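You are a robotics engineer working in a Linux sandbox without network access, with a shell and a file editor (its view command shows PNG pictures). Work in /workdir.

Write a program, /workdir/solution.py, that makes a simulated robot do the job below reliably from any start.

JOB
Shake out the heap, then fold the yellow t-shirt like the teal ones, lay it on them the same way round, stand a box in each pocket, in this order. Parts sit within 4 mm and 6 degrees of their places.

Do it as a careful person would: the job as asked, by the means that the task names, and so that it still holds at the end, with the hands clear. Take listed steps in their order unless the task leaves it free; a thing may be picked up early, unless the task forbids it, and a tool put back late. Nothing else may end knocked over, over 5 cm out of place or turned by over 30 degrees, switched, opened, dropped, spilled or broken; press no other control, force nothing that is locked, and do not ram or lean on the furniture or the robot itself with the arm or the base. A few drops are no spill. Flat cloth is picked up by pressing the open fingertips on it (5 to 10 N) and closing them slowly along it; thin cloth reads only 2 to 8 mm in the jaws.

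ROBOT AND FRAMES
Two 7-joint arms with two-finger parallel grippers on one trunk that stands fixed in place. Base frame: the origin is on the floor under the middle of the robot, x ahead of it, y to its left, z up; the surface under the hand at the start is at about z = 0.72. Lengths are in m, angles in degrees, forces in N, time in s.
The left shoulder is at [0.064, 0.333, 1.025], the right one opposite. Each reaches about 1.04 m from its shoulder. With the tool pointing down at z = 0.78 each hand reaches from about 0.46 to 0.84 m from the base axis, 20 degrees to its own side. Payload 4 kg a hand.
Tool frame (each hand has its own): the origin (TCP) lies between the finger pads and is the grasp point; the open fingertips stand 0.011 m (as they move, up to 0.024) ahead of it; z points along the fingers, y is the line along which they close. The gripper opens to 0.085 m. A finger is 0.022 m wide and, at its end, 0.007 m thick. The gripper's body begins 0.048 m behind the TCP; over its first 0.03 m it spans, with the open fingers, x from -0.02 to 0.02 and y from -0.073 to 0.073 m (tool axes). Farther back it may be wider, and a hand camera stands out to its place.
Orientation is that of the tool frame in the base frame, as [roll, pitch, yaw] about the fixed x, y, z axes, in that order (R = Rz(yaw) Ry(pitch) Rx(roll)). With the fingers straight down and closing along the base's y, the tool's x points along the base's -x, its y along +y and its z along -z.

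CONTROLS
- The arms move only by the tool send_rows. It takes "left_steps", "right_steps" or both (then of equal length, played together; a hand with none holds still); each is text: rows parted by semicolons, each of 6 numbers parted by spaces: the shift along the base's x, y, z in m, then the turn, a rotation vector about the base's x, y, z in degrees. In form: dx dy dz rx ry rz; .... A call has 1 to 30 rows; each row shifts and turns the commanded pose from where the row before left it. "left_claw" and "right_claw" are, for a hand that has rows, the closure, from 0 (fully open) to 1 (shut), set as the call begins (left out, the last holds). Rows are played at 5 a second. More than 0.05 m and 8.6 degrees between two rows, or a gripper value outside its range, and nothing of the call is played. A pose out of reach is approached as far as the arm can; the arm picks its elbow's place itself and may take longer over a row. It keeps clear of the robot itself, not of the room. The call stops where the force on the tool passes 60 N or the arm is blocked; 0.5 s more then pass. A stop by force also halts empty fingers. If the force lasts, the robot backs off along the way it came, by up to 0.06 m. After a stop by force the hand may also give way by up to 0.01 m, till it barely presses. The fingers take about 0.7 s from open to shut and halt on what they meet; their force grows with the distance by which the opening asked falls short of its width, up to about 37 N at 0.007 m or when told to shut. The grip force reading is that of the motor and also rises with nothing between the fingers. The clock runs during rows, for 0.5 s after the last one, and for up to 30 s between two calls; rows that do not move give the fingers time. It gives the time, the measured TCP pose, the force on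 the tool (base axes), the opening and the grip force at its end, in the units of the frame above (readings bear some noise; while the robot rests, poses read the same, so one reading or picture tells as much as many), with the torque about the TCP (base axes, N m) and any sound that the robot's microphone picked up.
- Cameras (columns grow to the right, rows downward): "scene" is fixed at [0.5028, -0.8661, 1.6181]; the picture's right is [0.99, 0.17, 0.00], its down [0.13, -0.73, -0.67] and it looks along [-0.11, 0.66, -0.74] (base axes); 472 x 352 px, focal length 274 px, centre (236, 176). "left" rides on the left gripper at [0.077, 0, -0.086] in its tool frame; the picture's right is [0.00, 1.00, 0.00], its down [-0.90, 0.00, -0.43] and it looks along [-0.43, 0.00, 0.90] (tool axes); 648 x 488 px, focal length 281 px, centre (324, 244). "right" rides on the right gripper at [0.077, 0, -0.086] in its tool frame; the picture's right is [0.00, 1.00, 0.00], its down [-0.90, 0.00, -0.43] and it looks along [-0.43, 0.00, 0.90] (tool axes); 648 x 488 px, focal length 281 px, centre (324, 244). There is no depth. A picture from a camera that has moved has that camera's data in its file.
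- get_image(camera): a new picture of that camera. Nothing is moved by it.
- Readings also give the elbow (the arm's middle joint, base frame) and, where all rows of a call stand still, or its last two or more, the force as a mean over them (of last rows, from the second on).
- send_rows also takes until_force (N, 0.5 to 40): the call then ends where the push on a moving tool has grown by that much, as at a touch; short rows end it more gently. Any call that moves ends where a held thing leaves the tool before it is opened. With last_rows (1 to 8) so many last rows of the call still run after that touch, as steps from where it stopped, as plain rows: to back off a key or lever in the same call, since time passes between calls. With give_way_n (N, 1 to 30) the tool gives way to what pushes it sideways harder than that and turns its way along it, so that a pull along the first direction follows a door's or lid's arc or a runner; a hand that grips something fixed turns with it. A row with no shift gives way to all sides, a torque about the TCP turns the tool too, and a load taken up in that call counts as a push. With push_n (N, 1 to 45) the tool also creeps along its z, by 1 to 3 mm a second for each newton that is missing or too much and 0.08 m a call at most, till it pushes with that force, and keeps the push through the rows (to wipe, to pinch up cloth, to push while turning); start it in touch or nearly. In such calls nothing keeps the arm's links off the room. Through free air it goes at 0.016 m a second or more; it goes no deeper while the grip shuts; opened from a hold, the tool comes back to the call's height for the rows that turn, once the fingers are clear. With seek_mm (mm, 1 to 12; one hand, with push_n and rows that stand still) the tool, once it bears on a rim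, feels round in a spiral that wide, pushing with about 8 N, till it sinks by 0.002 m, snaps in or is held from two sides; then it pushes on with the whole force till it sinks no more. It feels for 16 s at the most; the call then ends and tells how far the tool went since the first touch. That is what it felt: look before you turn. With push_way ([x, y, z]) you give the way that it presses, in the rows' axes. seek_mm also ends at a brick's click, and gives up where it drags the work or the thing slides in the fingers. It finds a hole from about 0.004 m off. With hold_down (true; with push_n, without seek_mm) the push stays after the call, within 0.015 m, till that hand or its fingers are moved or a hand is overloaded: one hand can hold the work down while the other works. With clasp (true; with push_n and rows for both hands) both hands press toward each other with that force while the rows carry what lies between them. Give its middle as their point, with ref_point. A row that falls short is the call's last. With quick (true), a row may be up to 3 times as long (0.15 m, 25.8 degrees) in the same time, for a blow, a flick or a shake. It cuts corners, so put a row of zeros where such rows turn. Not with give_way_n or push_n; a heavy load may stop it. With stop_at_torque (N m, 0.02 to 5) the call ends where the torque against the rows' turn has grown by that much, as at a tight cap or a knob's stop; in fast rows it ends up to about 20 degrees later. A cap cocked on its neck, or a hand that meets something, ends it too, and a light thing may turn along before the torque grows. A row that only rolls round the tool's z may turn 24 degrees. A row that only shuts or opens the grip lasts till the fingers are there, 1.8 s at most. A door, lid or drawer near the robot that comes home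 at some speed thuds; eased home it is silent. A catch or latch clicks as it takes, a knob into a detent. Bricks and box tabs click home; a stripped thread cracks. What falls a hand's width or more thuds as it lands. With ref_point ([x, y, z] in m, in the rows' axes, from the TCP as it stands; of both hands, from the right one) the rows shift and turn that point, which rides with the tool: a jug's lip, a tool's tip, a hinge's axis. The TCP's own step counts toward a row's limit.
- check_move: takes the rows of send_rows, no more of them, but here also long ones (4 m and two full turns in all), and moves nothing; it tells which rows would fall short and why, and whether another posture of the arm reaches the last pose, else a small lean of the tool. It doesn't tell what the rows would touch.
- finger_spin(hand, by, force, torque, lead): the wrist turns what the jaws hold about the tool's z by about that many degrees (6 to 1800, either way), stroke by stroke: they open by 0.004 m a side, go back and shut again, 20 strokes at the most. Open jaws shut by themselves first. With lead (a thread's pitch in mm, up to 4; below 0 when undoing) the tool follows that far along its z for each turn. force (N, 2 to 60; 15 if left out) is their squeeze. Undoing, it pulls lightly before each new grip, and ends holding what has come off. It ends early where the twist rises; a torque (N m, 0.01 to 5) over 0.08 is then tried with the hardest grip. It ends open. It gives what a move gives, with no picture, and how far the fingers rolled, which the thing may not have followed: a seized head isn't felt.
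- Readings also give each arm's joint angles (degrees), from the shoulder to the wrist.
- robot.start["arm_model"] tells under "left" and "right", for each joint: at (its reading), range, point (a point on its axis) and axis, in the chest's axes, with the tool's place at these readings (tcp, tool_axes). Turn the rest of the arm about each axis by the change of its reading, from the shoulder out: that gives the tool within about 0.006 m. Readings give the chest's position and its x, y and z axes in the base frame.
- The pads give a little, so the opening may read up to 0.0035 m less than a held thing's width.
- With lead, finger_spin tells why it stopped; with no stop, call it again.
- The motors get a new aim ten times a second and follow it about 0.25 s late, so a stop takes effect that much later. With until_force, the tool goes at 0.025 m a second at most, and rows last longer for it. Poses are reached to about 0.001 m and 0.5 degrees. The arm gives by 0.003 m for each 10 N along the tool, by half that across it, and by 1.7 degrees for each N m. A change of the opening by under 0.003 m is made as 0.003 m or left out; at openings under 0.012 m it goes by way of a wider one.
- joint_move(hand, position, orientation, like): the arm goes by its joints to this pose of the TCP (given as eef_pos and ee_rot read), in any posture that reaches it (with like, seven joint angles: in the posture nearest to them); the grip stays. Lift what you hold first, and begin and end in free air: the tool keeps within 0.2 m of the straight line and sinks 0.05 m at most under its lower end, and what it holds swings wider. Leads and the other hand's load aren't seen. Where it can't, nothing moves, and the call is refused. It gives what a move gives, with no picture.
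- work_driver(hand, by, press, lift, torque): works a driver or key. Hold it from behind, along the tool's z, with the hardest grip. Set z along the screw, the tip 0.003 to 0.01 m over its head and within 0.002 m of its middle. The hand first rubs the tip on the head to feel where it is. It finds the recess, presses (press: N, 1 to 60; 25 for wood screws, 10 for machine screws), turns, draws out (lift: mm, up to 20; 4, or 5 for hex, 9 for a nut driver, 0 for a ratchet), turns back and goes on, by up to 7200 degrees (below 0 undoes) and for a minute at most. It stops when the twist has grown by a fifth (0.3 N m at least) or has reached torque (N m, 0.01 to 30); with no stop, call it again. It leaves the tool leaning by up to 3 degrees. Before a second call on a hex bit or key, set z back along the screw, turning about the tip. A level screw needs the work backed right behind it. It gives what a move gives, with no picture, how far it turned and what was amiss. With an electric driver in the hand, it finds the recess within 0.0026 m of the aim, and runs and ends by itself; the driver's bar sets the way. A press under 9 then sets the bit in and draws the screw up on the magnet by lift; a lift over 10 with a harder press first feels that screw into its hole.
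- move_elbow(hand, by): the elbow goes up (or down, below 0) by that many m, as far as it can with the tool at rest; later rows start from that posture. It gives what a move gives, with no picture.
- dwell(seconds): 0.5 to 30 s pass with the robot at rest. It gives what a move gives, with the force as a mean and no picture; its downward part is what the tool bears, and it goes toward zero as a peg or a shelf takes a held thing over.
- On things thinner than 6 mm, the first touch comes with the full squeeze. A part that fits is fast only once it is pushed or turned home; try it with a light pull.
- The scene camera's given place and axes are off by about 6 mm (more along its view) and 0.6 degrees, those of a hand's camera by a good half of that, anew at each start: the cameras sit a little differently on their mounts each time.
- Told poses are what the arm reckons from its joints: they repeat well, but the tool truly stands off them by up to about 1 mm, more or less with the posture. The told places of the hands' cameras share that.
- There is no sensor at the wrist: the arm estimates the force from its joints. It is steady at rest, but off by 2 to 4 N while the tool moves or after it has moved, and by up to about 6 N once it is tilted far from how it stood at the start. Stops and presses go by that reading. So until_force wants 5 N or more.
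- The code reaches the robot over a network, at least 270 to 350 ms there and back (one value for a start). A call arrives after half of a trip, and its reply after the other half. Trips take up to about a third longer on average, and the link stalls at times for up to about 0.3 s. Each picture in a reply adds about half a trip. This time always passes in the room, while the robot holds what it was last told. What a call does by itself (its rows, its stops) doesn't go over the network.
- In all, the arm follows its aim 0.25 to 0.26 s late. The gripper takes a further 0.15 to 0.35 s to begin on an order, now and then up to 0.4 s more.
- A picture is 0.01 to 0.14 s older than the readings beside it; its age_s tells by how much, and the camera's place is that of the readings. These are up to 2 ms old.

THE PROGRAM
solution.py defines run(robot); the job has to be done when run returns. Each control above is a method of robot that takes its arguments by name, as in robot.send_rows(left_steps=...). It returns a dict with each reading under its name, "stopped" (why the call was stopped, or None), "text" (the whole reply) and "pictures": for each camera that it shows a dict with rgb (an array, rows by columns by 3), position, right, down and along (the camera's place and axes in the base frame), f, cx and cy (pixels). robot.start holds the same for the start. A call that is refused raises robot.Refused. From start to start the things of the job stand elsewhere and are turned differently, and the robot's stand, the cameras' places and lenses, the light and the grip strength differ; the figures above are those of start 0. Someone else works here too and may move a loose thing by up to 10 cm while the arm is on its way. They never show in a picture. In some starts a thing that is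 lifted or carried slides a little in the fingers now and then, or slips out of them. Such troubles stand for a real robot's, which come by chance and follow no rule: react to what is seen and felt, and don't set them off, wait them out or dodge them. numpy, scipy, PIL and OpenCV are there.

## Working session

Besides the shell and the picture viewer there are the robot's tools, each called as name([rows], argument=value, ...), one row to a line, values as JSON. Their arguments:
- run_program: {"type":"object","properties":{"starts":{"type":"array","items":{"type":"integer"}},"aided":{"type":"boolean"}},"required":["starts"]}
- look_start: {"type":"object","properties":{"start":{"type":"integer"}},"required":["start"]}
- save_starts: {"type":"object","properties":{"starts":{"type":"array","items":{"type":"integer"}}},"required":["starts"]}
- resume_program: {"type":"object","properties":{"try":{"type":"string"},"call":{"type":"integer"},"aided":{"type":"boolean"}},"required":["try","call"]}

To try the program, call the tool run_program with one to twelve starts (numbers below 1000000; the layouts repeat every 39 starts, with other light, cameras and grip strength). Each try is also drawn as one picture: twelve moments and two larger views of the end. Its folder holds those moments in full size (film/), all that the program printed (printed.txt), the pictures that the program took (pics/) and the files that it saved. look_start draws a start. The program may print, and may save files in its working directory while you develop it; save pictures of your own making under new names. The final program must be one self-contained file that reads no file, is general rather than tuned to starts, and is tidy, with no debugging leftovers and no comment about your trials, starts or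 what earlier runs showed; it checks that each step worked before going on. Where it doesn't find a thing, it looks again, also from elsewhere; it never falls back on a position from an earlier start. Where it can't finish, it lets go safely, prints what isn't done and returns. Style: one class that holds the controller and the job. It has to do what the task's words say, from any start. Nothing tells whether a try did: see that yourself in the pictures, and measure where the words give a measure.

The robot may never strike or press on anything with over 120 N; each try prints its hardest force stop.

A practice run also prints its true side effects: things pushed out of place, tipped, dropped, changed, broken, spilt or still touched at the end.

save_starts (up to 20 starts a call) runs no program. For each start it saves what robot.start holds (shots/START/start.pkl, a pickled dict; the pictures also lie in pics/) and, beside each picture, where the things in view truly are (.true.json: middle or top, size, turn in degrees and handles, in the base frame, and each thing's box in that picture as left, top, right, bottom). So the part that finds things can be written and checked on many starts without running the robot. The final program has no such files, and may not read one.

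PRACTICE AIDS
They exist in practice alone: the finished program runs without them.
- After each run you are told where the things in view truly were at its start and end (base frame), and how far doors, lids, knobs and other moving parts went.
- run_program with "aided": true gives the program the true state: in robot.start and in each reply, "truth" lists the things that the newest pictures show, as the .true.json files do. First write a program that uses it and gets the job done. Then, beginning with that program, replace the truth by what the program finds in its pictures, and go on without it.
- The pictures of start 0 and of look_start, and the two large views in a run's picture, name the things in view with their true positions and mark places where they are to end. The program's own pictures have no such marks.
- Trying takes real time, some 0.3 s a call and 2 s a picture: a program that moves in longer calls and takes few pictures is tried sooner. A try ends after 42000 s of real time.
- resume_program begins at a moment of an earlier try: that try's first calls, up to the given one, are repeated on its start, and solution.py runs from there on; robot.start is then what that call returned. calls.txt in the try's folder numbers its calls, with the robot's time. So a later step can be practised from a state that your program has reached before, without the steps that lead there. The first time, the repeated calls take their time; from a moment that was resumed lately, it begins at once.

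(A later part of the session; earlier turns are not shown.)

```bash
cd /workdir/dev; cat src/a_core.py
```

```text
"""Shake out and fold the yellow t-shirt, lay it on the teal pile, stand a box in each pocket."""
from itertools import product
from types import SimpleNamespace

import cv2
import numpy as np
from scipy import ndimage
from scipy.optimize import least_squares
from scipy.spatial.distance import cdist
from scipy.spatial.transform import Rotation

HANDS = ("left", "right")
SIDE = {"left": 1, "right": -1}
OTHER = {"left": "right", "right": "left"}
X, Y, Z = np.eye(3)
TABLE = 0.72

# The robot
SHOULDER = {h: np.array([0.062, 0.332 * SIDE[h], 1.025]) for h in HANDS}
UPPER_ARM, FOREARM, WRIST = 0.4208, 0.3143, 0.3095
ARM_ROOM = 0.145            # between the middle lines of the two arms
CAMERA = np.array([0.077, 0.0, -0.086])
MAX_OPENING = 0.085
TIP = 0.022                 # from the TCP to the ends of nearly shut fingers
FLICK = np.array([-0.04, 0, 0.08, 0, 0, 0])
MOUNT_SPREAD = np.array([0.004] * 3 + [0.005] * 3 + [0.015])
RIGHT_VIEWS = ((0.02, 0, 0.36, 180), (0.02, 0.12, 0.21, 255), (0.08, 0, 0.21, 180), (0.02, -0.1, 0.21, 105))
LEFT_VIEWS = ((0.1, 0.17, 0.46, 150), (0.1, 0.13, 0.23, 180), (0.02, 0.17, 0.22, 100))    # camera offsets and yaws
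CLEAR_ROWS = 285            # below this row a hand camera sees its own fingers

# The shirt
BODY_LENGTH = 0.426
NECK_LINE = np.array([(0, -0.011), (0.025, -0.009), (0.051, 0), (0.094, -0.024), (0.131, -0.04)])
FOLD_LINE = 0.09            # from the shirt's middle to the creases of its sides
PIVOTS = {-1: (0.1, 0.111), 1: (0.094, 0.096)}    # and to where each side's sleeve and hem corner swing over
FOLDED = np.array([0.224, 0.186])    # length and width of a folded shirt
BADGE_TO_SHOULDER = 0.165   # from the diamond on the chest up to the shoulders beside the collar
BADGE_TO_HEM = 0.243        # and down to the hem
PILE_TOP = TABLE + 0.046

# The boxes (width, depth, height) and the block of pockets (across it, toward the pile)
BOX, BOX_ROUNDING = np.array([0.048, 0.034, 0.062]), 0.001
POCKET, BLOCK = np.array([0.0506, 0.0365, 0]), np.array([0.25, 0.12, 0])
POCKETS = np.array([(-0.08, 0, 0), (-0.04, 0.057, 0), (0, 0, 0), (0.04, 0.057, 0), (0.08, 0, 0)])
BLOCK_MIDDLE = np.array([0, 0.028, 0])
POCKET_DEPTH, POCKET_RIM = 0.022, TABLE + 0.026
SEATED_TOP = POCKET_RIM - POCKET_DEPTH + BOX[2]
HOVER = POCKET_DEPTH + 0.014        # how far over its place a box is lined up with it
CLEAR_HEIGHT = TABLE + 0.16         # of the TCP, over all that stands on the tray
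CRATE_AHEAD, CRATE_TOP = 0.19, TABLE + 0.28    # from the pile's middle to the crate and the carton behind the tray
SQUEEZE = 0.0045            # by this much the jaws are asked to close on a box, which is easily crushed


class Job:
    """The controller of both arms, the seeing, and the steps of the job."""

    class Failed(Exception):
        """A step did not do what it should."""

    def __init__(self, robot):
        self.robot = robot
        self.now = dict(robot.start)
        self.pile = self.collar = self.block = self.first_block = None
        self.gripping = False
        self.chance = np.random.default_rng(0)
        self.mount = {h: np.zeros(7) for h in HANDS}

    # ------------------------------------------------------------------ geometry

    @staticmethod
    def way(azimuth):
        return np.array([np.cos(np.radians(azimuth)), np.sin(np.radians(azimuth)), 0.0])

    @staticmethod
    def azimuth(v):
        return np.degrees(np.arctan2(v[1], v[0]))

    @staticmethod
    def unit(v):
        return v / np.linalg.norm(v)

    @staticmethod
    def wrap(angle, period=360):
        return (angle + period / 2) % period - period / 2

    @staticmethod
    def at(point, z):
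        return np.array([point[0], point[1], z])

    @staticmethod
    def raised(pose, height):
        return pose + np.r_[height * Z, 0, 0, 0]

    @staticmethod
    def slant(toward, angle):
        """The direction that leans from straight down toward a level direction."""
        return np.sin(np.radians(angle)) * toward - np.cos(np.radians(angle)) * Z

    @staticmethod
    def frame(angles):
        """Tool axes for (yaw, tilt, lean). The jaws close along yaw + 90 degrees; tilt lifts
        that line out of the level, and lean swings the fingertips about it, toward yaw."""
        return Rotation.from_euler("ZXY", np.asarray(angles) * [1, 1, -1], degrees=True).as_matrix() * [-1, 1, -1]

    @staticmethod
    def as_pose(tcp, axes):
        """The TCP and the tool's axes as x, y, z, yaw, tilt, lean."""
        angles = np.arctan2([-axes[0, 1], axes[2, 1], -axes[2, 0]], [axes[1, 1], np.hypot(*axes[:2, 1]), -axes[2, 2]])
        return np.r_[tcp, np.degrees(angles)]

    @staticmethod
    def finger_drop(axes, opening):
        """How far the lowest corner of the fingertips lies under the TCP."""
        ahead = 0.0235 - 0.0125 * (opening / MAX_OPENING) ** 2.6
        return -axes[..., 2, 2] * ahead + abs(axes[..., 2, 0]) * 0.011 + abs(axes[..., 2, 1]) * (opening / 2 + 0.004)

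    @staticmethod
    def limbs(hand, tcp, axes):
        """The elbow and the wrist as seen from the shoulder, with the elbow up."""
        wrist = tcp - WRIST * axes[..., 2] - SHOULDER[hand]
        distance = np.linalg.norm(wrist, axis=-1, keepdims=True)
        out = wrist / distance
        up = Z - out * out[..., 2:]
        up /= np.linalg.norm(up, axis=-1, keepdims=True) + 1e-9
        span = np.clip(distance, 0.15, UPPER_ARM + FOREARM - 1e-4)
        foot = (UPPER_ARM ** 2 - FOREARM ** 2 + span ** 2) / (2 * span)
        return out * foot + up * np.sqrt(UPPER_ARM ** 2 - foot ** 2), wrist

    def posture(self, hand, tcp, axes):
        """Shoulder-to-wrist distance, wrist bend and wrist roll."""
        def in_tool(v):
            return np.moveaxis((v[..., None, :] @ axes)[..., 0, :], -1, 0)

        elbow, wrist = self.limbs(hand, tcp, axes)
        x, y, z = in_tool(wrist - elbow)
        bend = np.degrees(np.arctan2(np.hypot(x, y), z))
        roll = np.arctan2(-y, x) * (bend > 32)
        twist = np.arctan2(-in_tool(wrist * [1, 1, 0])[1], in_tool(np.cross(wrist, Z))[1])
        return np.linalg.norm(wrist, axis=-1), bend, np.degrees(np.where(abs(roll) > abs(twist), roll, twist))

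    def rearing(self, hand, tcp, axes):
        """Zero unless the upper arm stands nearly upright, where the shoulder is apt to turn over."""
        elbow, wrist = self.limbs(hand, tcp, axes)
        ahead = (elbow * wrist)[..., :2].sum(-1) / np.linalg.norm(wrist[..., :2], axis=-1)
        return 1000 * np.maximum(0.1 - ahead, 0)

    def crowding(self, hand, tcp, axes, rival):
        """Zero where the arm keeps well clear of the other one, whose hand has the pose `rival`."""
        def arm(h, tcp, axes):
            elbow, wrist = self.limbs(h, tcp, axes)
            joints = [0.4 * elbow, elbow, wrist, wrist + 0.25 * axes[..., 2]]
            return SHOULDER[h] + np.concatenate([np.linspace(a, b, 5, False) for a, b in zip(joints, joints[1:])])

        own, other = arm(hand, tcp, axes), arm(OTHER[hand], rival[:3], self.frame(rival[3:]))
        apart = cdist(own.reshape(-1, 3), other).min(1).reshape(own.shape[:-1]).min(0)
        return 1000 * np.maximum(ARM_ROOM - apart, 0) + 100 * np.maximum(ARM_ROOM + 0.035 - apart, 0)

    def strain(self, hand, tcp, axes):
        """Zero where the arm reaches the pose with room to spare, clear of the table, of the
        robot's trunk and of the tall things that stand behind the tray and to its right."""
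        distance, bend, roll = self.posture(hand, tcp, axes)
        camera, wrist = tcp + axes @ CAMERA, tcp - WRIST * axes[..., 2]
        excess = [1000 * (distance - 0.708), 1000 * (0.262 - distance), 3 * (bend - 108), abs(roll) - 160,
                  1000 * (TABLE + 0.052 - camera[..., 2]), 1000 * ([0.24, 0.52, 1.2] - abs(wrist)).min(-1)]
        if self.pile is not None:
            for point in (camera, wrist):
                excess.append(1000 * ((point - self.pile - [0.165, 0.3, 0.06]) * [1, -1, 1]).min(-1))
                excess.append(1000 * (self.pile[1] - 0.44 - point[..., 1]))
        return sum(np.maximum(e, 0) for e in excess)

    def fit(self, hand, place, wish, yaw, level=False, rival=None):
        """The pose with the fingertips at place that leans from the wished finger direction no more than
        the arm's reach demands, and its cost. With level, the jaws keep the wish's own tilt if they can."""
        tilt, lean = (g.ravel() for g in np.meshgrid(np.arange(-60, 61, 3.0), np.arange(-66, 67, 3.0)))
        angles = np.c_[np.full_like(tilt, yaw), tilt, lean]
        axes = self.frame(angles)
        tcp = place - TIP * axes[..., 2]
        tcp[:, 2] = place[2] + self.finger_drop(axes, 0)
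        cost = np.degrees(np.arccos(np.clip(axes[..., 2] @ self.unit(wish), -1, 1))) + 100 * self.strain(hand, tcp, axes)
        if level:
            cost += 30 * abs(tilt - 3 * round(np.degrees(np.arcsin(self.unit(wish) @ self.way(yaw + 90))) / 3))
        if rival is not None:
            cost += 6 * self.crowding(hand, tcp, axes, rival)
        k = np.argmin(cost)
        return np.r_[tcp[k], angles[k]], cost[k] + 0.05 * abs(self.posture(hand, tcp[k], axes[k])[2])

    def plan(self, hand, points, closing, slack=0, camera=None, flip=False, rivals=None):
        """Poses that take the fingertips through points of (place, wished finger direction[, turn]).
        The jaws close along the azimuth `closing`, give or take `slack`; `camera` is its better side.
        Where the cloth is flipped, jaws that begin askew end askew the other way.
        Rivals are the other hand's poses at the same moments."""
        options = []
        for offset in np.arange(-slack, slack + 1, 15.0):
            for yaw in (closing + offset - 90, closing + offset + 90):
                yaws = np.linspace(yaw, yaw - 2 * offset * flip, len(points))
                poses, costs = zip(*(self.fit(hand, place, wish, yaws[i] + sum(turn), i == 0, rivals and rivals[i])
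                                     for i, (place, wish, *turn) in enumerate(points)))
                wrong_side = camera is not None and self.way(yaw) @ camera > 0
                between = np.linspace(poses[:-1] or poses, poses[1:] or poses, 6)
                strain = self.strain(hand, between[..., :3], self.frame(between[..., 3:].reshape(-1, 3)).reshape(6, -1, 3, 3))
                options.append((np.mean(costs) + 2 * strain.max() + 0.5 * abs(offset) + 300 * wrong_side, list(poses)))
        return min(options, key=lambda option: option[0])[1]

    def plan_both(self, points, closing, slack=0, camera=None):
        """Plans for both hands whose arms keep clear of each other. The cameras look outward unless told."""
        plans = {}
        for h in list(points) * 2:
            plans[h] = self.plan(h, points[h], closing, slack, SIDE[h] * Y if camera is None else camera, rivals=plans.get(OTHER[h]))
        return plans

    def view_pose(self, hand, target, distance, slope=12):
        """The pose from which the hand's camera sees the target in the clear part of its picture."""
        options = []
        for more in range(-24, 40, 3):
            heading = self.azimuth(target - SHOULDER[hand]) * np.clip(more / 9, 0, 1)
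            angles = np.array([heading + 180, 0, -(slope + more + 10)])
            axes = self.frame(angles)
            tcp = target - distance * self.slant(self.way(heading), slope + more) - axes @ CAMERA
            cost = 100 * self.strain(hand, tcp, axes) + self.rearing(hand, tcp, axes) + abs(more)
            options.append((cost, np.r_[tcp, angles]))
        return min(options, key=lambda option: option[0])[1]

    # ------------------------------------------------------------------ moving

    def pose(self, hand):
        """The hand's pose as x, y, z, yaw, tilt, lean."""
        axes = Rotation.from_euler("xyz", self.now[hand + "_ee_rot"], degrees=True).as_matrix()
        return self.as_pose(self.now[hand + "_eef_pos"], axes)

    def shifted(self, hand, shift):
        return self.pose(hand) + np.r_[shift, 0, 0, 0]

    def eased(self, hand, shift, pose=None):
        """A pose, or the hand's own, shifted and leaning a little where the arm would otherwise run out of reach."""
        pose = (self.pose(hand) if pose is None else pose) + np.r_[shift, 0, 0, 0]
        axes = self.frame(pose[3:])
        if self.strain(hand, pose[:3], axes) < 8:
            return pose
        place = self.at(pose[:3] + TIP * axes[:, 2], pose[2] - self.finger_drop(axes, 0))
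        return self.fit(hand, place, axes[:, 2], pose[3], rival=self.pose(OTHER[hand]))[0]

    def fingertips(self, hand):
        pose = self.pose(hand)
        return pose[:3] + TIP * self.frame(pose[3:])[:, 2]

    def gap(self, hand):
        return self.now[hand + "_finger_gap"]

    def unwound(self, hand, pose):
        """The same pose with its yaw within the wrist's one turn."""
        pose = np.array(pose, float)
        wrist = pose[:3] - WRIST * self.frame(pose[3:])[:, 2]
        neutral = 180 + np.clip(self.azimuth(wrist - SHOULDER[hand]), -100, 100)
        pose[3] = neutral + self.wrap(pose[3] - neutral)
        return pose

    def send(self, rows, openings=None, **options):
        """Plays rows of any number. Returns why they were stopped, or None."""
        claws = {h + "_claw": float(np.clip(1 - w / MAX_OPENING, 0, 1)) for h, w in (openings or {}).items()}
        for first in range(0, len(next(iter(rows.values()))), 30):
            steps = {h + "_steps": ";".join(" ".join(f"{v:.5f}" for v in row) for row in r[first:first + 30])
                     for h, r in rows.items()}
            self.now.update(self.robot.send_rows(**steps, **claws, **options))
            if self.now["stopped"]:
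                break
        return self.now["stopped"]

    def move(self, ways, openings=None, step=0.045, rest=0, **options):
        """Takes the hands through their lists of poses together, in straight lines."""
        tracks = {h: [self.unwound(h, self.pose(h))] for h in ways}
        for goals in zip(*ways.values()):
            count, excess = 0, 1
            while excess >= 1:
                count = int(max(count, 1) * excess) + (count > 0)
                legs = {h: self.line(h, tracks[h][-1], self.unwound(h, goal), count) for h, goal in zip(ways, goals)}
                excess = max(self.row_size(change, step) for leg in legs.values() for change in np.diff(leg, axis=0))
            for h, leg in legs.items():
                tracks[h] += list(leg[1:])
        rows = {}
        for h, track in tracks.items():
            track = np.array(track + track[-1:] * rest)
            turned = Rotation.from_matrix(self.frame(track[:, 3:]))
            rows[h] = np.c_[np.diff(track[:, :3], axis=0), (turned[1:] * turned[:-1].inv()).as_rotvec(degrees=True)]
        return self.send(rows, openings, **options)

    def line(self, hand, start, end, count):
        """Poses in even steps from start to end, bent where the arm would be stretched straight or folded shut."""
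        poses = np.linspace(start, end, count + 1)
        wrist = poses[:, :3] - WRIST * self.frame(poses[:, 3:])[..., 2] - SHOULDER[hand]
        ends = np.linalg.norm(wrist[[0, -1]], axis=1)
        limits = min(0.265, *ends), max(UPPER_ARM + FOREARM - 0.012, ends[0])
        least, most = (np.sqrt(np.maximum(limit ** 2 - wrist[:, 2:] ** 2, 0)) for limit in limits)
        out = np.linalg.norm(wrist[:, :2], axis=1, keepdims=True)
        poses[:, :2] += wrist[:, :2] * (np.clip(out, least, np.maximum(most, 0.1)) / out - 1)
        return poses

    @staticmethod
    def row_size(change, step):
        """Below one where a change of pose is small enough for one row."""
        yaw, tilt, lean = abs(change[3:])
        return max(np.linalg.norm(change[:3]) / step, np.hypot(tilt, yaw + lean) / 8.2)

    def go(self, ways, openings=None, **options):
        """A move that has to get through. Cloth that comes away from open fingers does not end it."""
        stopped = self.move(ways, openings, **options)
        if stopped and "left the tool" in stopped and not (self.gripping or any(self.holds(h) for h in ways)):
            stopped = self.move({h: way[-1:] for h, way in ways.items()}, openings, **options)
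        if stopped:
            raise self.Failed(f"a move was stopped: {stopped}")

    def jaws(self, openings, rows=1):
        self.send({h: np.zeros((rows, 6)) for h in openings}, openings)

    def swing_to(self, hand, pose):
        """Goes to a pose by the joints, ending with the elbow up and the wrist unwound."""
        axes = self.frame(pose[3:])
        _, bend, roll = self.posture(hand, pose[:3], axes)
        heading = self.azimuth(pose[:3] - WRIST * axes[:, 2] - SHOULDER[hand])
        like = [-SIDE[hand] * heading, 35, 0, 80, 0, bend, SIDE[hand] * roll]
        try:
            self.now.update(self.robot.joint_move(
                hand=hand, position=pose[:3].tolist(), like=[float(v) for v in like],
                orientation=Rotation.from_matrix(axes).as_euler("xyz", degrees=True).tolist()))
        except self.robot.Refused:
            self.go({hand: [pose]})

    def stand(self, poses):
        """Takes empty hands to poses in free air, and puts right a wrist or an elbow that has turned over."""
        self.move({h: [pose] for h, pose in poses.items()}, dict.fromkeys(poses, MAX_OPENING))
        for h, pose in poses.items():
            joints = self.wrap(np.array(self.now[h + "_joint angles"]))
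            if max(abs(joints[[2, 4]])) > 60 or joints[5] < 0 or np.linalg.norm((self.pose(h) - pose)[:3]) > 0.02:
                print("reset", h, joints.round())
                self.swing_to(h, pose)

    # ------------------------------------------------------------------ seeing

    def picture(self, camera):
        """A new picture, with its colours measured against the pale table."""
        picture = SimpleNamespace(**self.robot.get_image(camera=camera)["pictures"][camera])
        return self.remounted(self.balanced(picture), self.mount[camera])

    @staticmethod
    def balanced(picture):
        for name in ("position", "right", "down", "along"):
            setattr(picture, name, np.array(getattr(picture, name), float))
        colour = cv2.GaussianBlur(np.asarray(picture.rgb, np.float32), (0, 0), 0.7) + 4
        sample = colour[:CLEAR_ROWS:4, ::4].reshape(-1, 3)
        pale = (sample.max(1) < 1.35 * sample.min(1)) & (sample.mean(1) >= np.percentile(sample.mean(1), 60))
        picture.colour = colour / np.median(sample[pale] if pale.any() else sample, axis=0)
        red, green, blue = cv2.split(picture.colour)
        redness = np.maximum(red - green - 0.5 * abs(green - blue), 0)
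        orange = ndimage.binary_fill_holes(redness > 0.1)
        inner = ndimage.binary_erosion(orange, iterations=2)
        border = ndimage.distance_transform_edt(inner, return_distances=False, return_indices=True)
        picture.unprinted = np.where(inner, ndimage.maximum_filter(redness, 3)[tuple(border)], redness)
        picture.brightness, picture.redness, picture.orange = green, redness, np.float32(orange)
        picture.glare = np.float32((green > 1.12) | (colour[..., 0] > 252) | (green > 0.85) & (redness > 0.02))
        return picture

    @staticmethod
    def remounted(picture, change):
        """The picture with its camera shifted (m) and turned (rad) in its own axes, and its lens rescaled."""
        axes = np.c_[picture.right, picture.down, picture.along]
        moved = SimpleNamespace(**vars(picture))
        moved.position = picture.position + axes @ change[:3]
        moved.right, moved.down, moved.along = (axes @ Rotation.from_rotvec(change[3:6]).as_matrix()).T
        moved.f = picture.f * (1 + change[6])
        return moved

    @staticmethod
    def project(picture, points):
        """Columns and rows at which points appear."""
        ray = points - picture.position
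        depth = np.maximum(ray @ picture.along, 1e-3)
        return np.stack([ray @ picture.right / depth * picture.f + picture.cx - 0.5,
                         ray @ picture.down / depth * picture.f + picture.cy - 0.5], -1)

    def sample(self, picture, points):
        """The colours at a grid of points; black outside the picture."""
        pixels = self.project(picture, points).astype(np.float32)
        return cv2.remap(picture.colour, pixels[..., 0], pixels[..., 1], cv2.INTER_LINEAR)

    def top_view(self, picture, centre, half, cell=0.002):
        """The picture as seen from straight above, on the level of centre: (points, colours)."""
        ticks = np.arange(-half, half, cell)
        points = centre + ticks[:, None, None] * X + ticks[None, :, None] * Y
        return points, self.sample(picture, points)

    @staticmethod
    def is_yellow(c):
        return (c[..., 2] < 0.62 * c[..., 1]) & (c[..., 0] > 1.03 * c[..., 1]) & (c[..., 0] < 1.45 * c[..., 1])

    @staticmethod
    def is_teal(c):
        return (c[..., 0] < 0.62 * c[..., 1]) & (abs(c[..., 2] - 1.05 * c[..., 1]) < 0.13 * c[..., 1])

    def patch(self, picture, test, centre, half=0.5, least=0.008):
        """The largest patch of a colour on the level of centre, or None."""
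        cell = 0.002
        points, colour = self.top_view(picture, centre, half, cell)
        mask = ndimage.binary_opening(ndimage.binary_closing(test(colour), iterations=2), iterations=1)
        labels, count = ndimage.label(ndimage.binary_fill_holes(mask))
        if count == 0:
            return None
        mask = labels == 1 + np.argmax(np.bincount(labels.ravel())[1:])
        if mask.sum() * cell ** 2 < least:
            return None
        rim = cv2.findContours(mask.astype(np.uint8), cv2.RETR_EXTERNAL, cv2.CHAIN_APPROX_NONE)[0][0][:, 0]
        outline = self.resampled(points[rim[:, 1], rim[:, 0]], cell)
        pixels = self.project(picture, outline)
        whole = pixels.min() > 5 and pixels[:, 0].max() < 2 * picture.cx - 5 and pixels[:, 1].max() < CLEAR_ROWS + 5
        return SimpleNamespace(picture=picture, points=points[mask], colour=colour[mask], outline=outline, whole=whole,
                               centre=points[mask].mean(0), area=mask.sum() * cell ** 2)

    @staticmethod
    def resampled(outline, spacing):
        """A closed outline, smoothed, anticlockwise, with evenly spaced points."""
        outline = ndimage.gaussian_filter1d(outline, 1.0, axis=0, mode="wrap")
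        if np.cross(outline, np.roll(outline, -1, axis=0))[:, 2].sum() < 0:
            outline = outline[::-1]
        closed = np.vstack([outline, outline[:1]])
        run = np.r_[0, np.cumsum(np.linalg.norm(np.diff(closed, axis=0), axis=1))]
        ticks = np.arange(0, run[-1], spacing)
        return np.stack([np.interp(ticks, run, closed[:, k]) for k in range(3)], -1)

    @staticmethod
    def corners(patch, arm=0.024, bluntest=140):
        """The outline's outward corners: where, how sharp, and which way is inward."""
        outline, k = patch.outline, int(arm / 0.002)
        back, ahead = np.roll(outline, k, axis=0) - outline, np.roll(outline, -k, axis=0) - outline
        angle = np.degrees(np.arctan2(np.cross(ahead, back)[:, 2], (ahead * back).sum(1))) % 360
        peaks = (angle <= ndimage.minimum_filter1d(angle, 2 * k + 1, mode="wrap")) & (angle < bluntest)
        inward = (back + ahead) / (np.linalg.norm(back + ahead, axis=1, keepdims=True) + 1e-9)
        return [SimpleNamespace(index=i, place=outline[i], angle=angle[i], inward=inward[i])
                for i in np.flatnonzero(peaks)]

    def find_hem(self, shirt):
        """The shirt's frame from its hem, a straight edge between two straight sides, or None."""
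        outline, hems = np.vstack([shirt.outline] * 3), []
        for a, b, side in product(*[self.corners(shirt, arm=0.04, bluntest=135)] * 2, (90, 45)):
            i = a.index + len(shirt.outline)
            j = i + (b.index - a.index) % len(shirt.outline)
            if not 0.22 < np.linalg.norm(b.place - a.place) < 0.345 or j - i > 190:
                continue
            edges = [self.fit_line(e) for e in (outline[i - side:i - 15], outline[i + 20:j - 20], outline[j + 15:j + side])]
            first, hem, second = edges
            if max(abs(first.way @ hem.way), abs(second.way @ hem.way)) > 0.45 or first.way @ second.way > -0.88:
                continue
            ends = [self.crossing(first, hem), self.crossing(second, hem)]
            rough = max(e.rough for e in edges)
            if rough < 0.008 and 0.265 < np.linalg.norm(ends[1] - ends[0]) < 0.35:
                up = self.unit(second.way - first.way)
                tips = [SimpleNamespace(place=end, inward=self.unit(up + sign * hem.way)) for end, sign in zip(ends, (1, -1))]
                missing = max(np.linalg.norm(outline - end, axis=1).min() for end in ends)
                hems.append(SimpleNamespace(
                    tips=tips, origin=np.mean(ends, axis=0), up=up, across=np.cross(Z, up),
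                    square=missing < 0.02 and abs(up @ hem.way) < 0.1, doubt=rough - 0.0002 * side))
        return min(hems, key=lambda hem: hem.doubt, default=None)

    def find_neck(self, shirt):
        """The shirt's frame from its neckline, a hollow between two sloping shoulders, or None."""
        tips, count = self.corners(shirt, arm=0.016, bluntest=155), len(shirt.outline)
        necks = []
        for a, b in zip(tips, tips[1:] + tips[:1]):
            run = (b.index - a.index) % count
            if not 0.082 < np.linalg.norm(b.place - a.place) < 0.118 or run > 64:
                continue
            across = self.unit(b.place - a.place)
            neck = SimpleNamespace(origin=(a.place + b.place) / 2, across=across, up=np.cross(across, Z),
                                   line=shirt.outline[(a.index + np.arange(-70, run + 71)) % count])
            u, v = self.local(neck.line[50:-50], neck)
            misfit = v - np.interp(abs(u), *NECK_LINE.T)
            neck.rough = np.std(misfit - np.polyfit(u, misfit, 1)[0] * u)
            if neck.rough < 0.006 and v[len(v) // 2] < -0.004 and abs(self.local(shirt.centre, neck)[0]) < 0.05:
                necks.append(neck)
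        return min(necks, key=lambda n: n.rough, default=None)

    @staticmethod
    def fit_line(points):
        middle = points.mean(0)
        way = np.linalg.svd(points - middle, full_matrices=False)[2][0]
        way = way * np.sign(way @ (points[-1] - points[0]))
        return SimpleNamespace(middle=middle, way=way, rough=abs((points - middle) @ np.cross(Z, way)).max())

    @staticmethod
    def crossing(a, b):
        normal = np.cross(Z, b.way)
        return a.middle + a.way * ((b.middle - a.middle) @ normal) / (a.way @ normal)

    @staticmethod
    def local(points, frame):
        """Points as (across, up) in the shirt's frame."""
        return (points - frame.origin) @ frame.across, (points - frame.origin) @ frame.up

    def body_cover(self, shirt, hem):
        """The share of a flat shirt's body that the patch covers, on its poorer side."""
        u, v = self.local(shirt.points, hem)
        inside = (abs(u) < 0.15) & (v > 0.01) & (v < np.minimum(0.41, 0.44 - 0.4 * abs(u)))
        whole = 0.075 * 0.40 + 0.075 * 0.385
        return min((inside & (u * side > 0)).sum() for side in (1, -1)) * 0.002 ** 2 / whole

    def print_share(self, shirt, frame, low, high):
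        """The share of a band down the shirt's middle that is printed rather than plain."""
        u, v = self.local(shirt.points, frame)
        band = shirt.colour[(abs(u) < 0.06) & (v > low) & (v < high)]
        if len(band) == 0:
            return 0.0
        blueness = band[:, 2] / band[:, 1]
        return float(np.mean(blueness > np.median(blueness) + 0.1))

    def find_badge(self, shirt, frame):
        """Where the diamond lies on a folded shirt, as (across, up), or None unless it and the lettering show."""
        def marks(image):
            return np.float32(ndimage.gaussian_filter(image, 1.5) - ndimage.gaussian_filter(image, 7))

        ticks = np.arange(-120, 121) / 1000
        green = self.sample(shirt.picture, frame.origin + ticks[:, None, None] * frame.up + ticks[:, None] * frame.across)[..., 1]
        darkness, matches = marks(-np.log(green + 0.05)), []
        for turn in range(-10, 11, 5):
            v, u = np.tensordot(self.upright(turn)[:2, :2], np.mgrid[-15:66, -60:61], 1)
            pattern = (abs(abs(u) + abs(v) - 28) < 2.5) + 0.35 * ((abs(u) < 52) & (abs(v - 50) < 8))
            _, score, _, (column, row) = cv2.minMaxLoc(cv2.matchTemplate(darkness, marks(pattern), cv2.TM_CCOEFF_NORMED))
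            matches.append((score, ticks[column + 60], ticks[row + 15]))
        score, *place = max(matches)
        self.note(f"badge {score:.2f}")
        return place if score > 0.45 else None
```

```bash
cd /workdir/dev; sed -n 1,260p src/b_cloth.py
```

```text
    # ------------------------------------------------------------------ looking about

    def look(self, target, offset, yaw=180, hand="right"):
        """A picture of the target by a hand's camera, from about that offset and at about that yaw.
        No two looks are from quite the same place, so that glare never hides a thing for long."""
        offset = offset + np.r_[self.chance.uniform(-0.02, 0.02, 2), 0]
        grids = np.meshgrid(np.arange(30, 331, 15.0), np.arange(-45, 46, 5.0), np.arange(-60, 46, 5.0), [0, 0.04, 0.08, 0.14])
        *angles, drawn = (g.ravel() for g in grids)
        angles = np.transpose(angles)
        axes = self.frame(angles)
        camera = target + offset + drawn[:, None] * self.unit(self.at(SHOULDER[hand] + 0.45 * X - target, 0) + 1e-6)
        ray = ((target - camera)[:, None] @ axes)[:, 0]
        down, across = np.degrees(np.arctan2(ray[:, :2], ray[:, 2:])).T
        tcp = camera - axes @ CAMERA
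        cost = (10 * self.strain(hand, tcp, axes) + abs(down + 8) + 0.4 * abs(across) + 300 * drawn
                + 0.15 * abs(angles[:, 0] - yaw) + 0.2 * np.hypot(angles[:, 1], angles[:, 2])
                + 0.3 * self.rearing(hand, tcp, axes) + self.crowding(hand, tcp, axes, self.pose(OTHER[hand])))
        self.stand({hand: np.c_[tcp, angles][np.argmin(cost)]})
        return self.picture(hand)

    def find_pile(self, near, distance):
        """Finds the teal pile's middle, and the way that its collars point, away from the print."""
        for shift in (0 * X, 0.12 * X, -0.1 * X, 0.22 * Y, -0.22 * Y):
            self.stand({"right": self.view_pose("right", near + shift, distance, 6)})
            pile = self.patch(self.picture("right"), self.is_teal, self.at(near, PILE_TOP - 0.008), half=0.7, least=0.02)
            if pile and pile.whole:
                badge = pile.points[pile.colour[:, 0] > pile.colour[:, 1]]
                pile = self.rectangle(pile, pile.centre - badge.mean(0) if len(badge) > 30 else X)
                self.pile, self.collar = self.at(pile.origin, PILE_TOP), pile.up
                self.note(f"pile {self.pile.round(3)} {self.azimuth(pile.up):.1f} {pile.length:.3f} {pile.width:.3f}")
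                return
        raise self.Failed("the teal pile is not to be seen")

    def survey(self):
        """Finds the pile, and from it the clear table on its left where the shirt is worked."""
        ahead = np.array([0.54, SHOULDER["right"][1], TABLE])
        self.swing_to("left", self.view_pose("left", ahead * [1, -1, 1], 0.6))
        self.swing_to("right", self.view_pose("right", ahead, 0.6, 6))
        self.find_pile(ahead, 0.6)
        front = self.pile[0] - 0.255
        self.near = float(np.clip(0.31, front + 0.005, front + 0.04))
        self.area = np.array([self.near + 0.22, np.clip(0.15, self.pile[1] + 0.4, self.pile[1] + 0.45), TABLE])

    def parked(self, hand):
        if hand == "right":
            return self.view_pose(hand, self.pile, 0.42, 6)
        place = np.array([0.42, self.area[1] + 0.42, 1.05])
        return self.plan(hand, [(place, -Z)], self.azimuth(place - SHOULDER[hand]) + 90)[0]

    def make_way(self):
        """Takes the right arm to where the left one can reach over the tray."""
        self.stand({"right": self.view_pose("right", self.pile - [0.06, 0.32, 0], 0.42, 6)})

    def see_shirt(self, level=0.003, near=None):
        """The shirt from above, with its edges taken to lie at that level over the table.
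        Looks where it should be, then round about, and centres it."""
        spots = [self.area + shift for shift in (0 * X, 0.15 * X + 0.25 * Y, -0.1 * X + 0.25 * Y, -0.45 * Y)]
        if near is not None:
            spots.insert(0, self.at(near, TABLE))
        for _ in range(8):
            spot = spots.pop(0)
            hand = "left" if spot[1] > self.pile[1] + 0.2 else "right"
            self.stand({hand: self.view_pose(hand, spot, 0.58), OTHER[hand]: self.parked(OTHER[hand])})
            shirt = self.patch(self.picture(hand), self.is_yellow, spot + level * Z, half=0.7)
            if shirt and shirt.whole and np.linalg.norm(shirt.centre - spot) < 0.16:
                return shirt
            if shirt:
                spots.insert(0, self.at(shirt.centre, TABLE))
            if not spots:
                break
        raise self.Failed("the yellow shirt is not to be seen")

    # ------------------------------------------------------------------ handling cloth

    def pinch(self, plans, inward, opening=0.035, level=TABLE, thickness=0):
        """Presses the open fingertips on the cloth at each plan's first pose and shuts them, and again
        farther in where they catch nothing, or less than the thickness of all its layers.
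        Over the tray, where the cloth may lie at any height, the hand feels its way down."""
        hands = list(plans)
        for attempt in range(3):
            poses, openings = {}, dict.fromkeys(hands, opening)
            for h in hands:
                poses[h] = plans[h][0] + np.r_[0.006 * attempt * inward[h], 0, 0, 0]
                poses[h][2] = level + 0.0015 - 0.0008 * attempt + self.finger_drop(self.frame(poses[h][3:]), opening)
            if attempt:
                self.jaws(openings)
            if min(abs(pose[1] - self.pile[1]) for pose in poses.values()) < 0.14:
                self.go({h: [self.raised(poses[h], 0.11)] for h in hands}, openings)
                self.move({h: [poses[h]] for h in hands}, step=0.005, until_force=7)
            else:
                above = {h: np.clip((self.pose(h) - poses[h])[2], 0.02, 0.08) for h in hands}
                self.go({h: [self.raised(poses[h], z) for z in (above[h], 0.01, 0.003, 0)] for h in hands}, openings)
            self.note("press")
            self.jaws(dict.fromkeys(hands, 0))
            self.move({h: [self.shifted(h, 0.012 * Z)] for h in hands}, rest=1)
            self.note("pinched")
            hands = [h for h in hands if not self.holds(h) or attempt == 0 and self.gap(h) < thickness]
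            if not hands:
                return
        raise self.Failed("the fingers did not catch the cloth")

    def holds(self, hand):
        return 0.0011 < self.gap(hand) < 0.028

    def carry(self, ways, **options):
        self.go(ways, **options)
        if not all(self.holds(h) for h in ways):
            raise self.Failed("the cloth slipped from the fingers")

    def release(self, strokes, rise=0.004, draw=2):
        """Opens, strokes each edge down the given way, draws the fingers on out of its layers, and rises."""
        self.jaws(dict.fromkeys(strokes, 0.03))
        self.go({h: [self.eased(h, share * stroke + z * Z) for share, z in ((1, rise), (draw, 0.04), (draw, 0.11))]
                 for h, stroke in strokes.items()}, step=0.03)

    def shake(self, hands):
        """Flicks what hangs from the hands up and down, and lets it come to rest."""
        rows = np.outer([1, 0, -1, 0] * 2 + [0] * 3, FLICK)
        if self.send(dict.fromkeys(hands, rows), quick=True) or not all(self.holds(h) for h in hands):
            raise self.Failed("the cloth slipped from the fingers")

    def stretch(self, span):
        """Draws the hands apart till the cloth between them is taut, as it should be at about that span."""
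        way = max((span - (self.pose("left") - self.pose("right"))[1]) / 2, 0.03)
        self.move({h: [self.shifted(h, way * SIDE[h] * Y)] for h in HANDS}, step=0.005, until_force=5)
        self.note("stretch")
        self.carry({h: [self.shifted(h, -0.003 * SIDE[h] * Y)] for h in HANDS})

    def hang_and_drag(self, tip):
        """Lifts the shirt by one tip with the left hand, shakes it, and draws it out leftward along the table."""
        grasp = self.at(tip.place + 0.022 * tip.inward, TABLE)
        line = [(-0.23, 1.23), (-0.20, 1.15), (0.15, 0.80), (0.225, TABLE + 0.015)]
        points = [(grasp, -Z), (self.at(0.75 * grasp + 0.25 * self.area, 1.05), -Z), (self.at(self.area - 0.04 * X, 1.33), -Z)]
        points += [(self.at(self.area + y * Y, z), -Z) for y, z in line]
        plan = self.plan("left", points, self.azimuth(tip.inward) + 90, slack=45)
        if grasp[1] < self.pile[1] + 0.24:
            self.make_way()
        self.pinch({"left": plan}, {"left": tip.inward})
        self.carry({"left": [plan[1], plan[2] - FLICK]})
        self.shake(["left"])
        self.carry({"left": plan[3:]}, step=0.04)
        self.release({"left": 0.01 * Y})

    def hang(self, tips, inset, height, taut):
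        """Lifts the shirt by two tips at the table's near side, stretches it and shakes it."""
        tips = dict(zip(HANDS, sorted(tips, key=lambda tip: -tip.place[1])))
        left, right = grasps = [self.at(tips[h].place + inset * tips[h].inward, TABLE) for h in HANDS]
        span = np.linalg.norm(left - right) - 0.01
        turn = np.clip(90 - self.azimuth(left - right), -60, 60)
        line = [((left + right)[0] / 4 + self.near / 2, 0.65 * height), (self.near - 0.02 + FLICK[0], height + FLICK[2])]
        points = {h: [(grasp, -Z)] + [(np.array([x, self.area[1] + SIDE[h] * span / 2, TABLE + z]), -Z, turn) for x, z in line]
                  for h, grasp in zip(HANDS, grasps)}
        plans = self.plan_both(points, -turn, slack=30)
        self.pinch(plans, {h: tips[h].inward for h in HANDS})
        self.carry({h: [plans[h][1], plans[h][2] - FLICK] for h in HANDS})
        self.stretch(taut)
        self.shake(HANDS)
        self.note("hanging")

    def lay(self, line, step=0.04):
        """Takes both hands along a line of (x from the near side, height over the table)."""
        self.carry({h: [self.fit(h, np.array([self.near + x, self.fingertips(h)[1], TABLE + z]), -Z, self.pose(h)[3])[0]
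                        for x, z in line] for h in HANDS}, step=step)

    # ------------------------------------------------------------------ shaking out

    def lay_by_sleeves(self, *tips):
        """Hangs the shirt by two tips far apart, at best the sleeves, and lays it down away from the robot.
        The hands back up as they land, so that the collar, which hangs over, comes to lie outward."""
        self.hang(tips, inset=0.02, height=0.40, taut=0.46)
        self.lay([(-0.06, 0.33), (0.17, 0.11), (0.24, 0.09)])
        self.lay([(0.24, 0.085), (0.235, 0.06), (0.205, 0.012), (0.25, 0.012)], step=0.025)
        self.release(dict.fromkeys(HANDS, 0 * X))

    def lay_by_hem(self, *tips):
        """Hangs the shirt by the hem's corners, so that any tuck falls out, and lays it down toward the robot.
        The hands near each other as they let go, since a taut hem stays on fingers that have got inside it."""
        self.hang(tips, inset=0.026, height=0.47, taut=0.32)
        self.lay([(0.4, 0.47), (0.44, 0.41), (0.12, 0.06), (0.035, 0.012)])
        self.release({h: -0.022 * X - 0.014 * SIDE[h] * Y for h in HANDS}, draw=1.7)

    def flat_frame(self, shirt, hem):
        """The shirt's frame if its body lies open and square from the hem to the collar, else None."""
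        if not hem.square or hem.up[0] < 0.8 or self.body_cover(shirt, hem) < 0.94:
            return None
        neck = self.find_neck(shirt)
        up = self.unit(neck.origin - hem.origin) if neck else hem.up
        frame = SimpleNamespace(origin=hem.origin, up=up, across=np.cross(Z, up))
        lack = max(BODY_LENGTH + np.interp(abs(u), *NECK_LINE.T) - self.end(shirt, frame, 1, u, 0.005)
                   for u in np.linspace(-0.12, 0.12, 9))
        self.note(f"flat lack={lack:.3f} bent={up @ hem.across:.3f}")
        return frame if lack < 0.016 and abs(up @ hem.across) < 0.07 else None

    def sleeve(self, shirt, frame, side, upward=0):
        """The outermost point of the sleeve on one side, or one more toward its upper edge."""
        us, vs = self.local(shirt.outline, frame)
        return SimpleNamespace(place=shirt.outline[np.argmax(side * us + upward * vs - 9 * (vs < 0.22))], inward=-side * frame.across)

    def next_step(self, shirt, hem, face_up, done):
        """What to do with a shirt that does not lie flat yet, and by which tips. It comes to lie on its face
        if the left hand has the wearer's left side. What has hung lowest is a tip of a single layer."""
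        tips = self.corners(shirt)
        tips = tips if len(tips) > 1 else self.corners(shirt, bluntest=179)

        def outermost(way):
            return max(tips, key=lambda tip: tip.place @ way)

        def apart(tip, other):
            return np.linalg.norm(tip.place - other.place)

        def merit(tip):
            sharp = 0.0004 * (80 - max(tip.angle, 80))
            if done == ["heap"]:
                return sharp + np.linalg.norm(tip.place - shirt.centre) + 0.12 * tip.place[0]
            beyond_reach = 0.01 * max(self.fit("left", self.at(tip.place, TABLE), -Z, 180)[1] - 45, 0)
            way = {"fold": Y - X, "drag": -Y}.get(done[-1], -X)
            return sharp + tip.place @ way + self.chance.uniform(0, 0.03) - beyond_reach

        if hem and done != ["heap"]:
            sleeves = [self.sleeve(shirt, hem, side) for side in (1, -1)]
            if face_up or hem.up[0] < 0.8 or len(done) > 6:
                return "drag", [sleeves[face_up]]
            if done[-1] == "hem" and (hem.square or done[-2] == "hem"):
                return "sleeves", sleeves
            return "hem", hem.tips
        if done == ["drag"] and np.ptp(shirt.outline[:, 1]) > 0.38:
            return "sleeves", [outermost(Y), max(tips, key=lambda tip: apart(tip, outermost(Y)) - 0.27 * tip.place[0])]
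        if done == ["drag", "sleeves"] and shirt.area > 0.044:
            lowest = outermost(-X)
            if any(0.065 < apart(tip, lowest) < 0.1 for tip in tips):       # the two corners of a cuff
                return "sleeves", [lowest, max(tips, key=lambda tip: apart(tip, lowest))]
            if 0.17 < apart(outermost(Y), lowest) < 0.34:
                return "hem", [lowest, outermost(Y)]
        return "drag", [max(tips, key=merit)]

    def shake_out(self, state):
        """Works the shirt, a "heap" or a failed "fold", till it lies flat on its face, collar away.
        Returns it, and its frame."""
        steps = {"drag": self.hang_and_drag, "sleeves": self.lay_by_sleeves, "hem": self.lay_by_hem}
        done = [state]
        for _ in range(self.v.get("turns", 24)):
            shirt = self.see_shirt()
            hem = self.find_hem(shirt)
            face_up = bool(hem and self.body_cover(shirt, hem) > 0.88 and self.print_share(shirt, hem, 0.15, 0.35) > 0.02)
            self.note(f"state {done} area={shirt.area:.3f} up={face_up} " + (f"square={hem.square} cover={self.body_cover(shirt, hem):.3f}" if hem else ""))
            if hem and not face_up and done != ["heap"] and (frame := self.flat_frame(shirt, hem)):
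                return shirt, frame
            step, tips = self.next_step(shirt, hem, face_up, done)
            try:
                steps[step](*tips)
                done = [step] if step == "drag" else done + [step]
            except self.Failed as trouble:
                print(trouble)
                self.let_go()
                done = done if done == ["heap"] else done + ["failed"]
        raise self.Failed("the shirt would not lie flat")

    def let_go(self):
        """Lowers whatever cloth is still held onto the clear table, opens and rises."""
```

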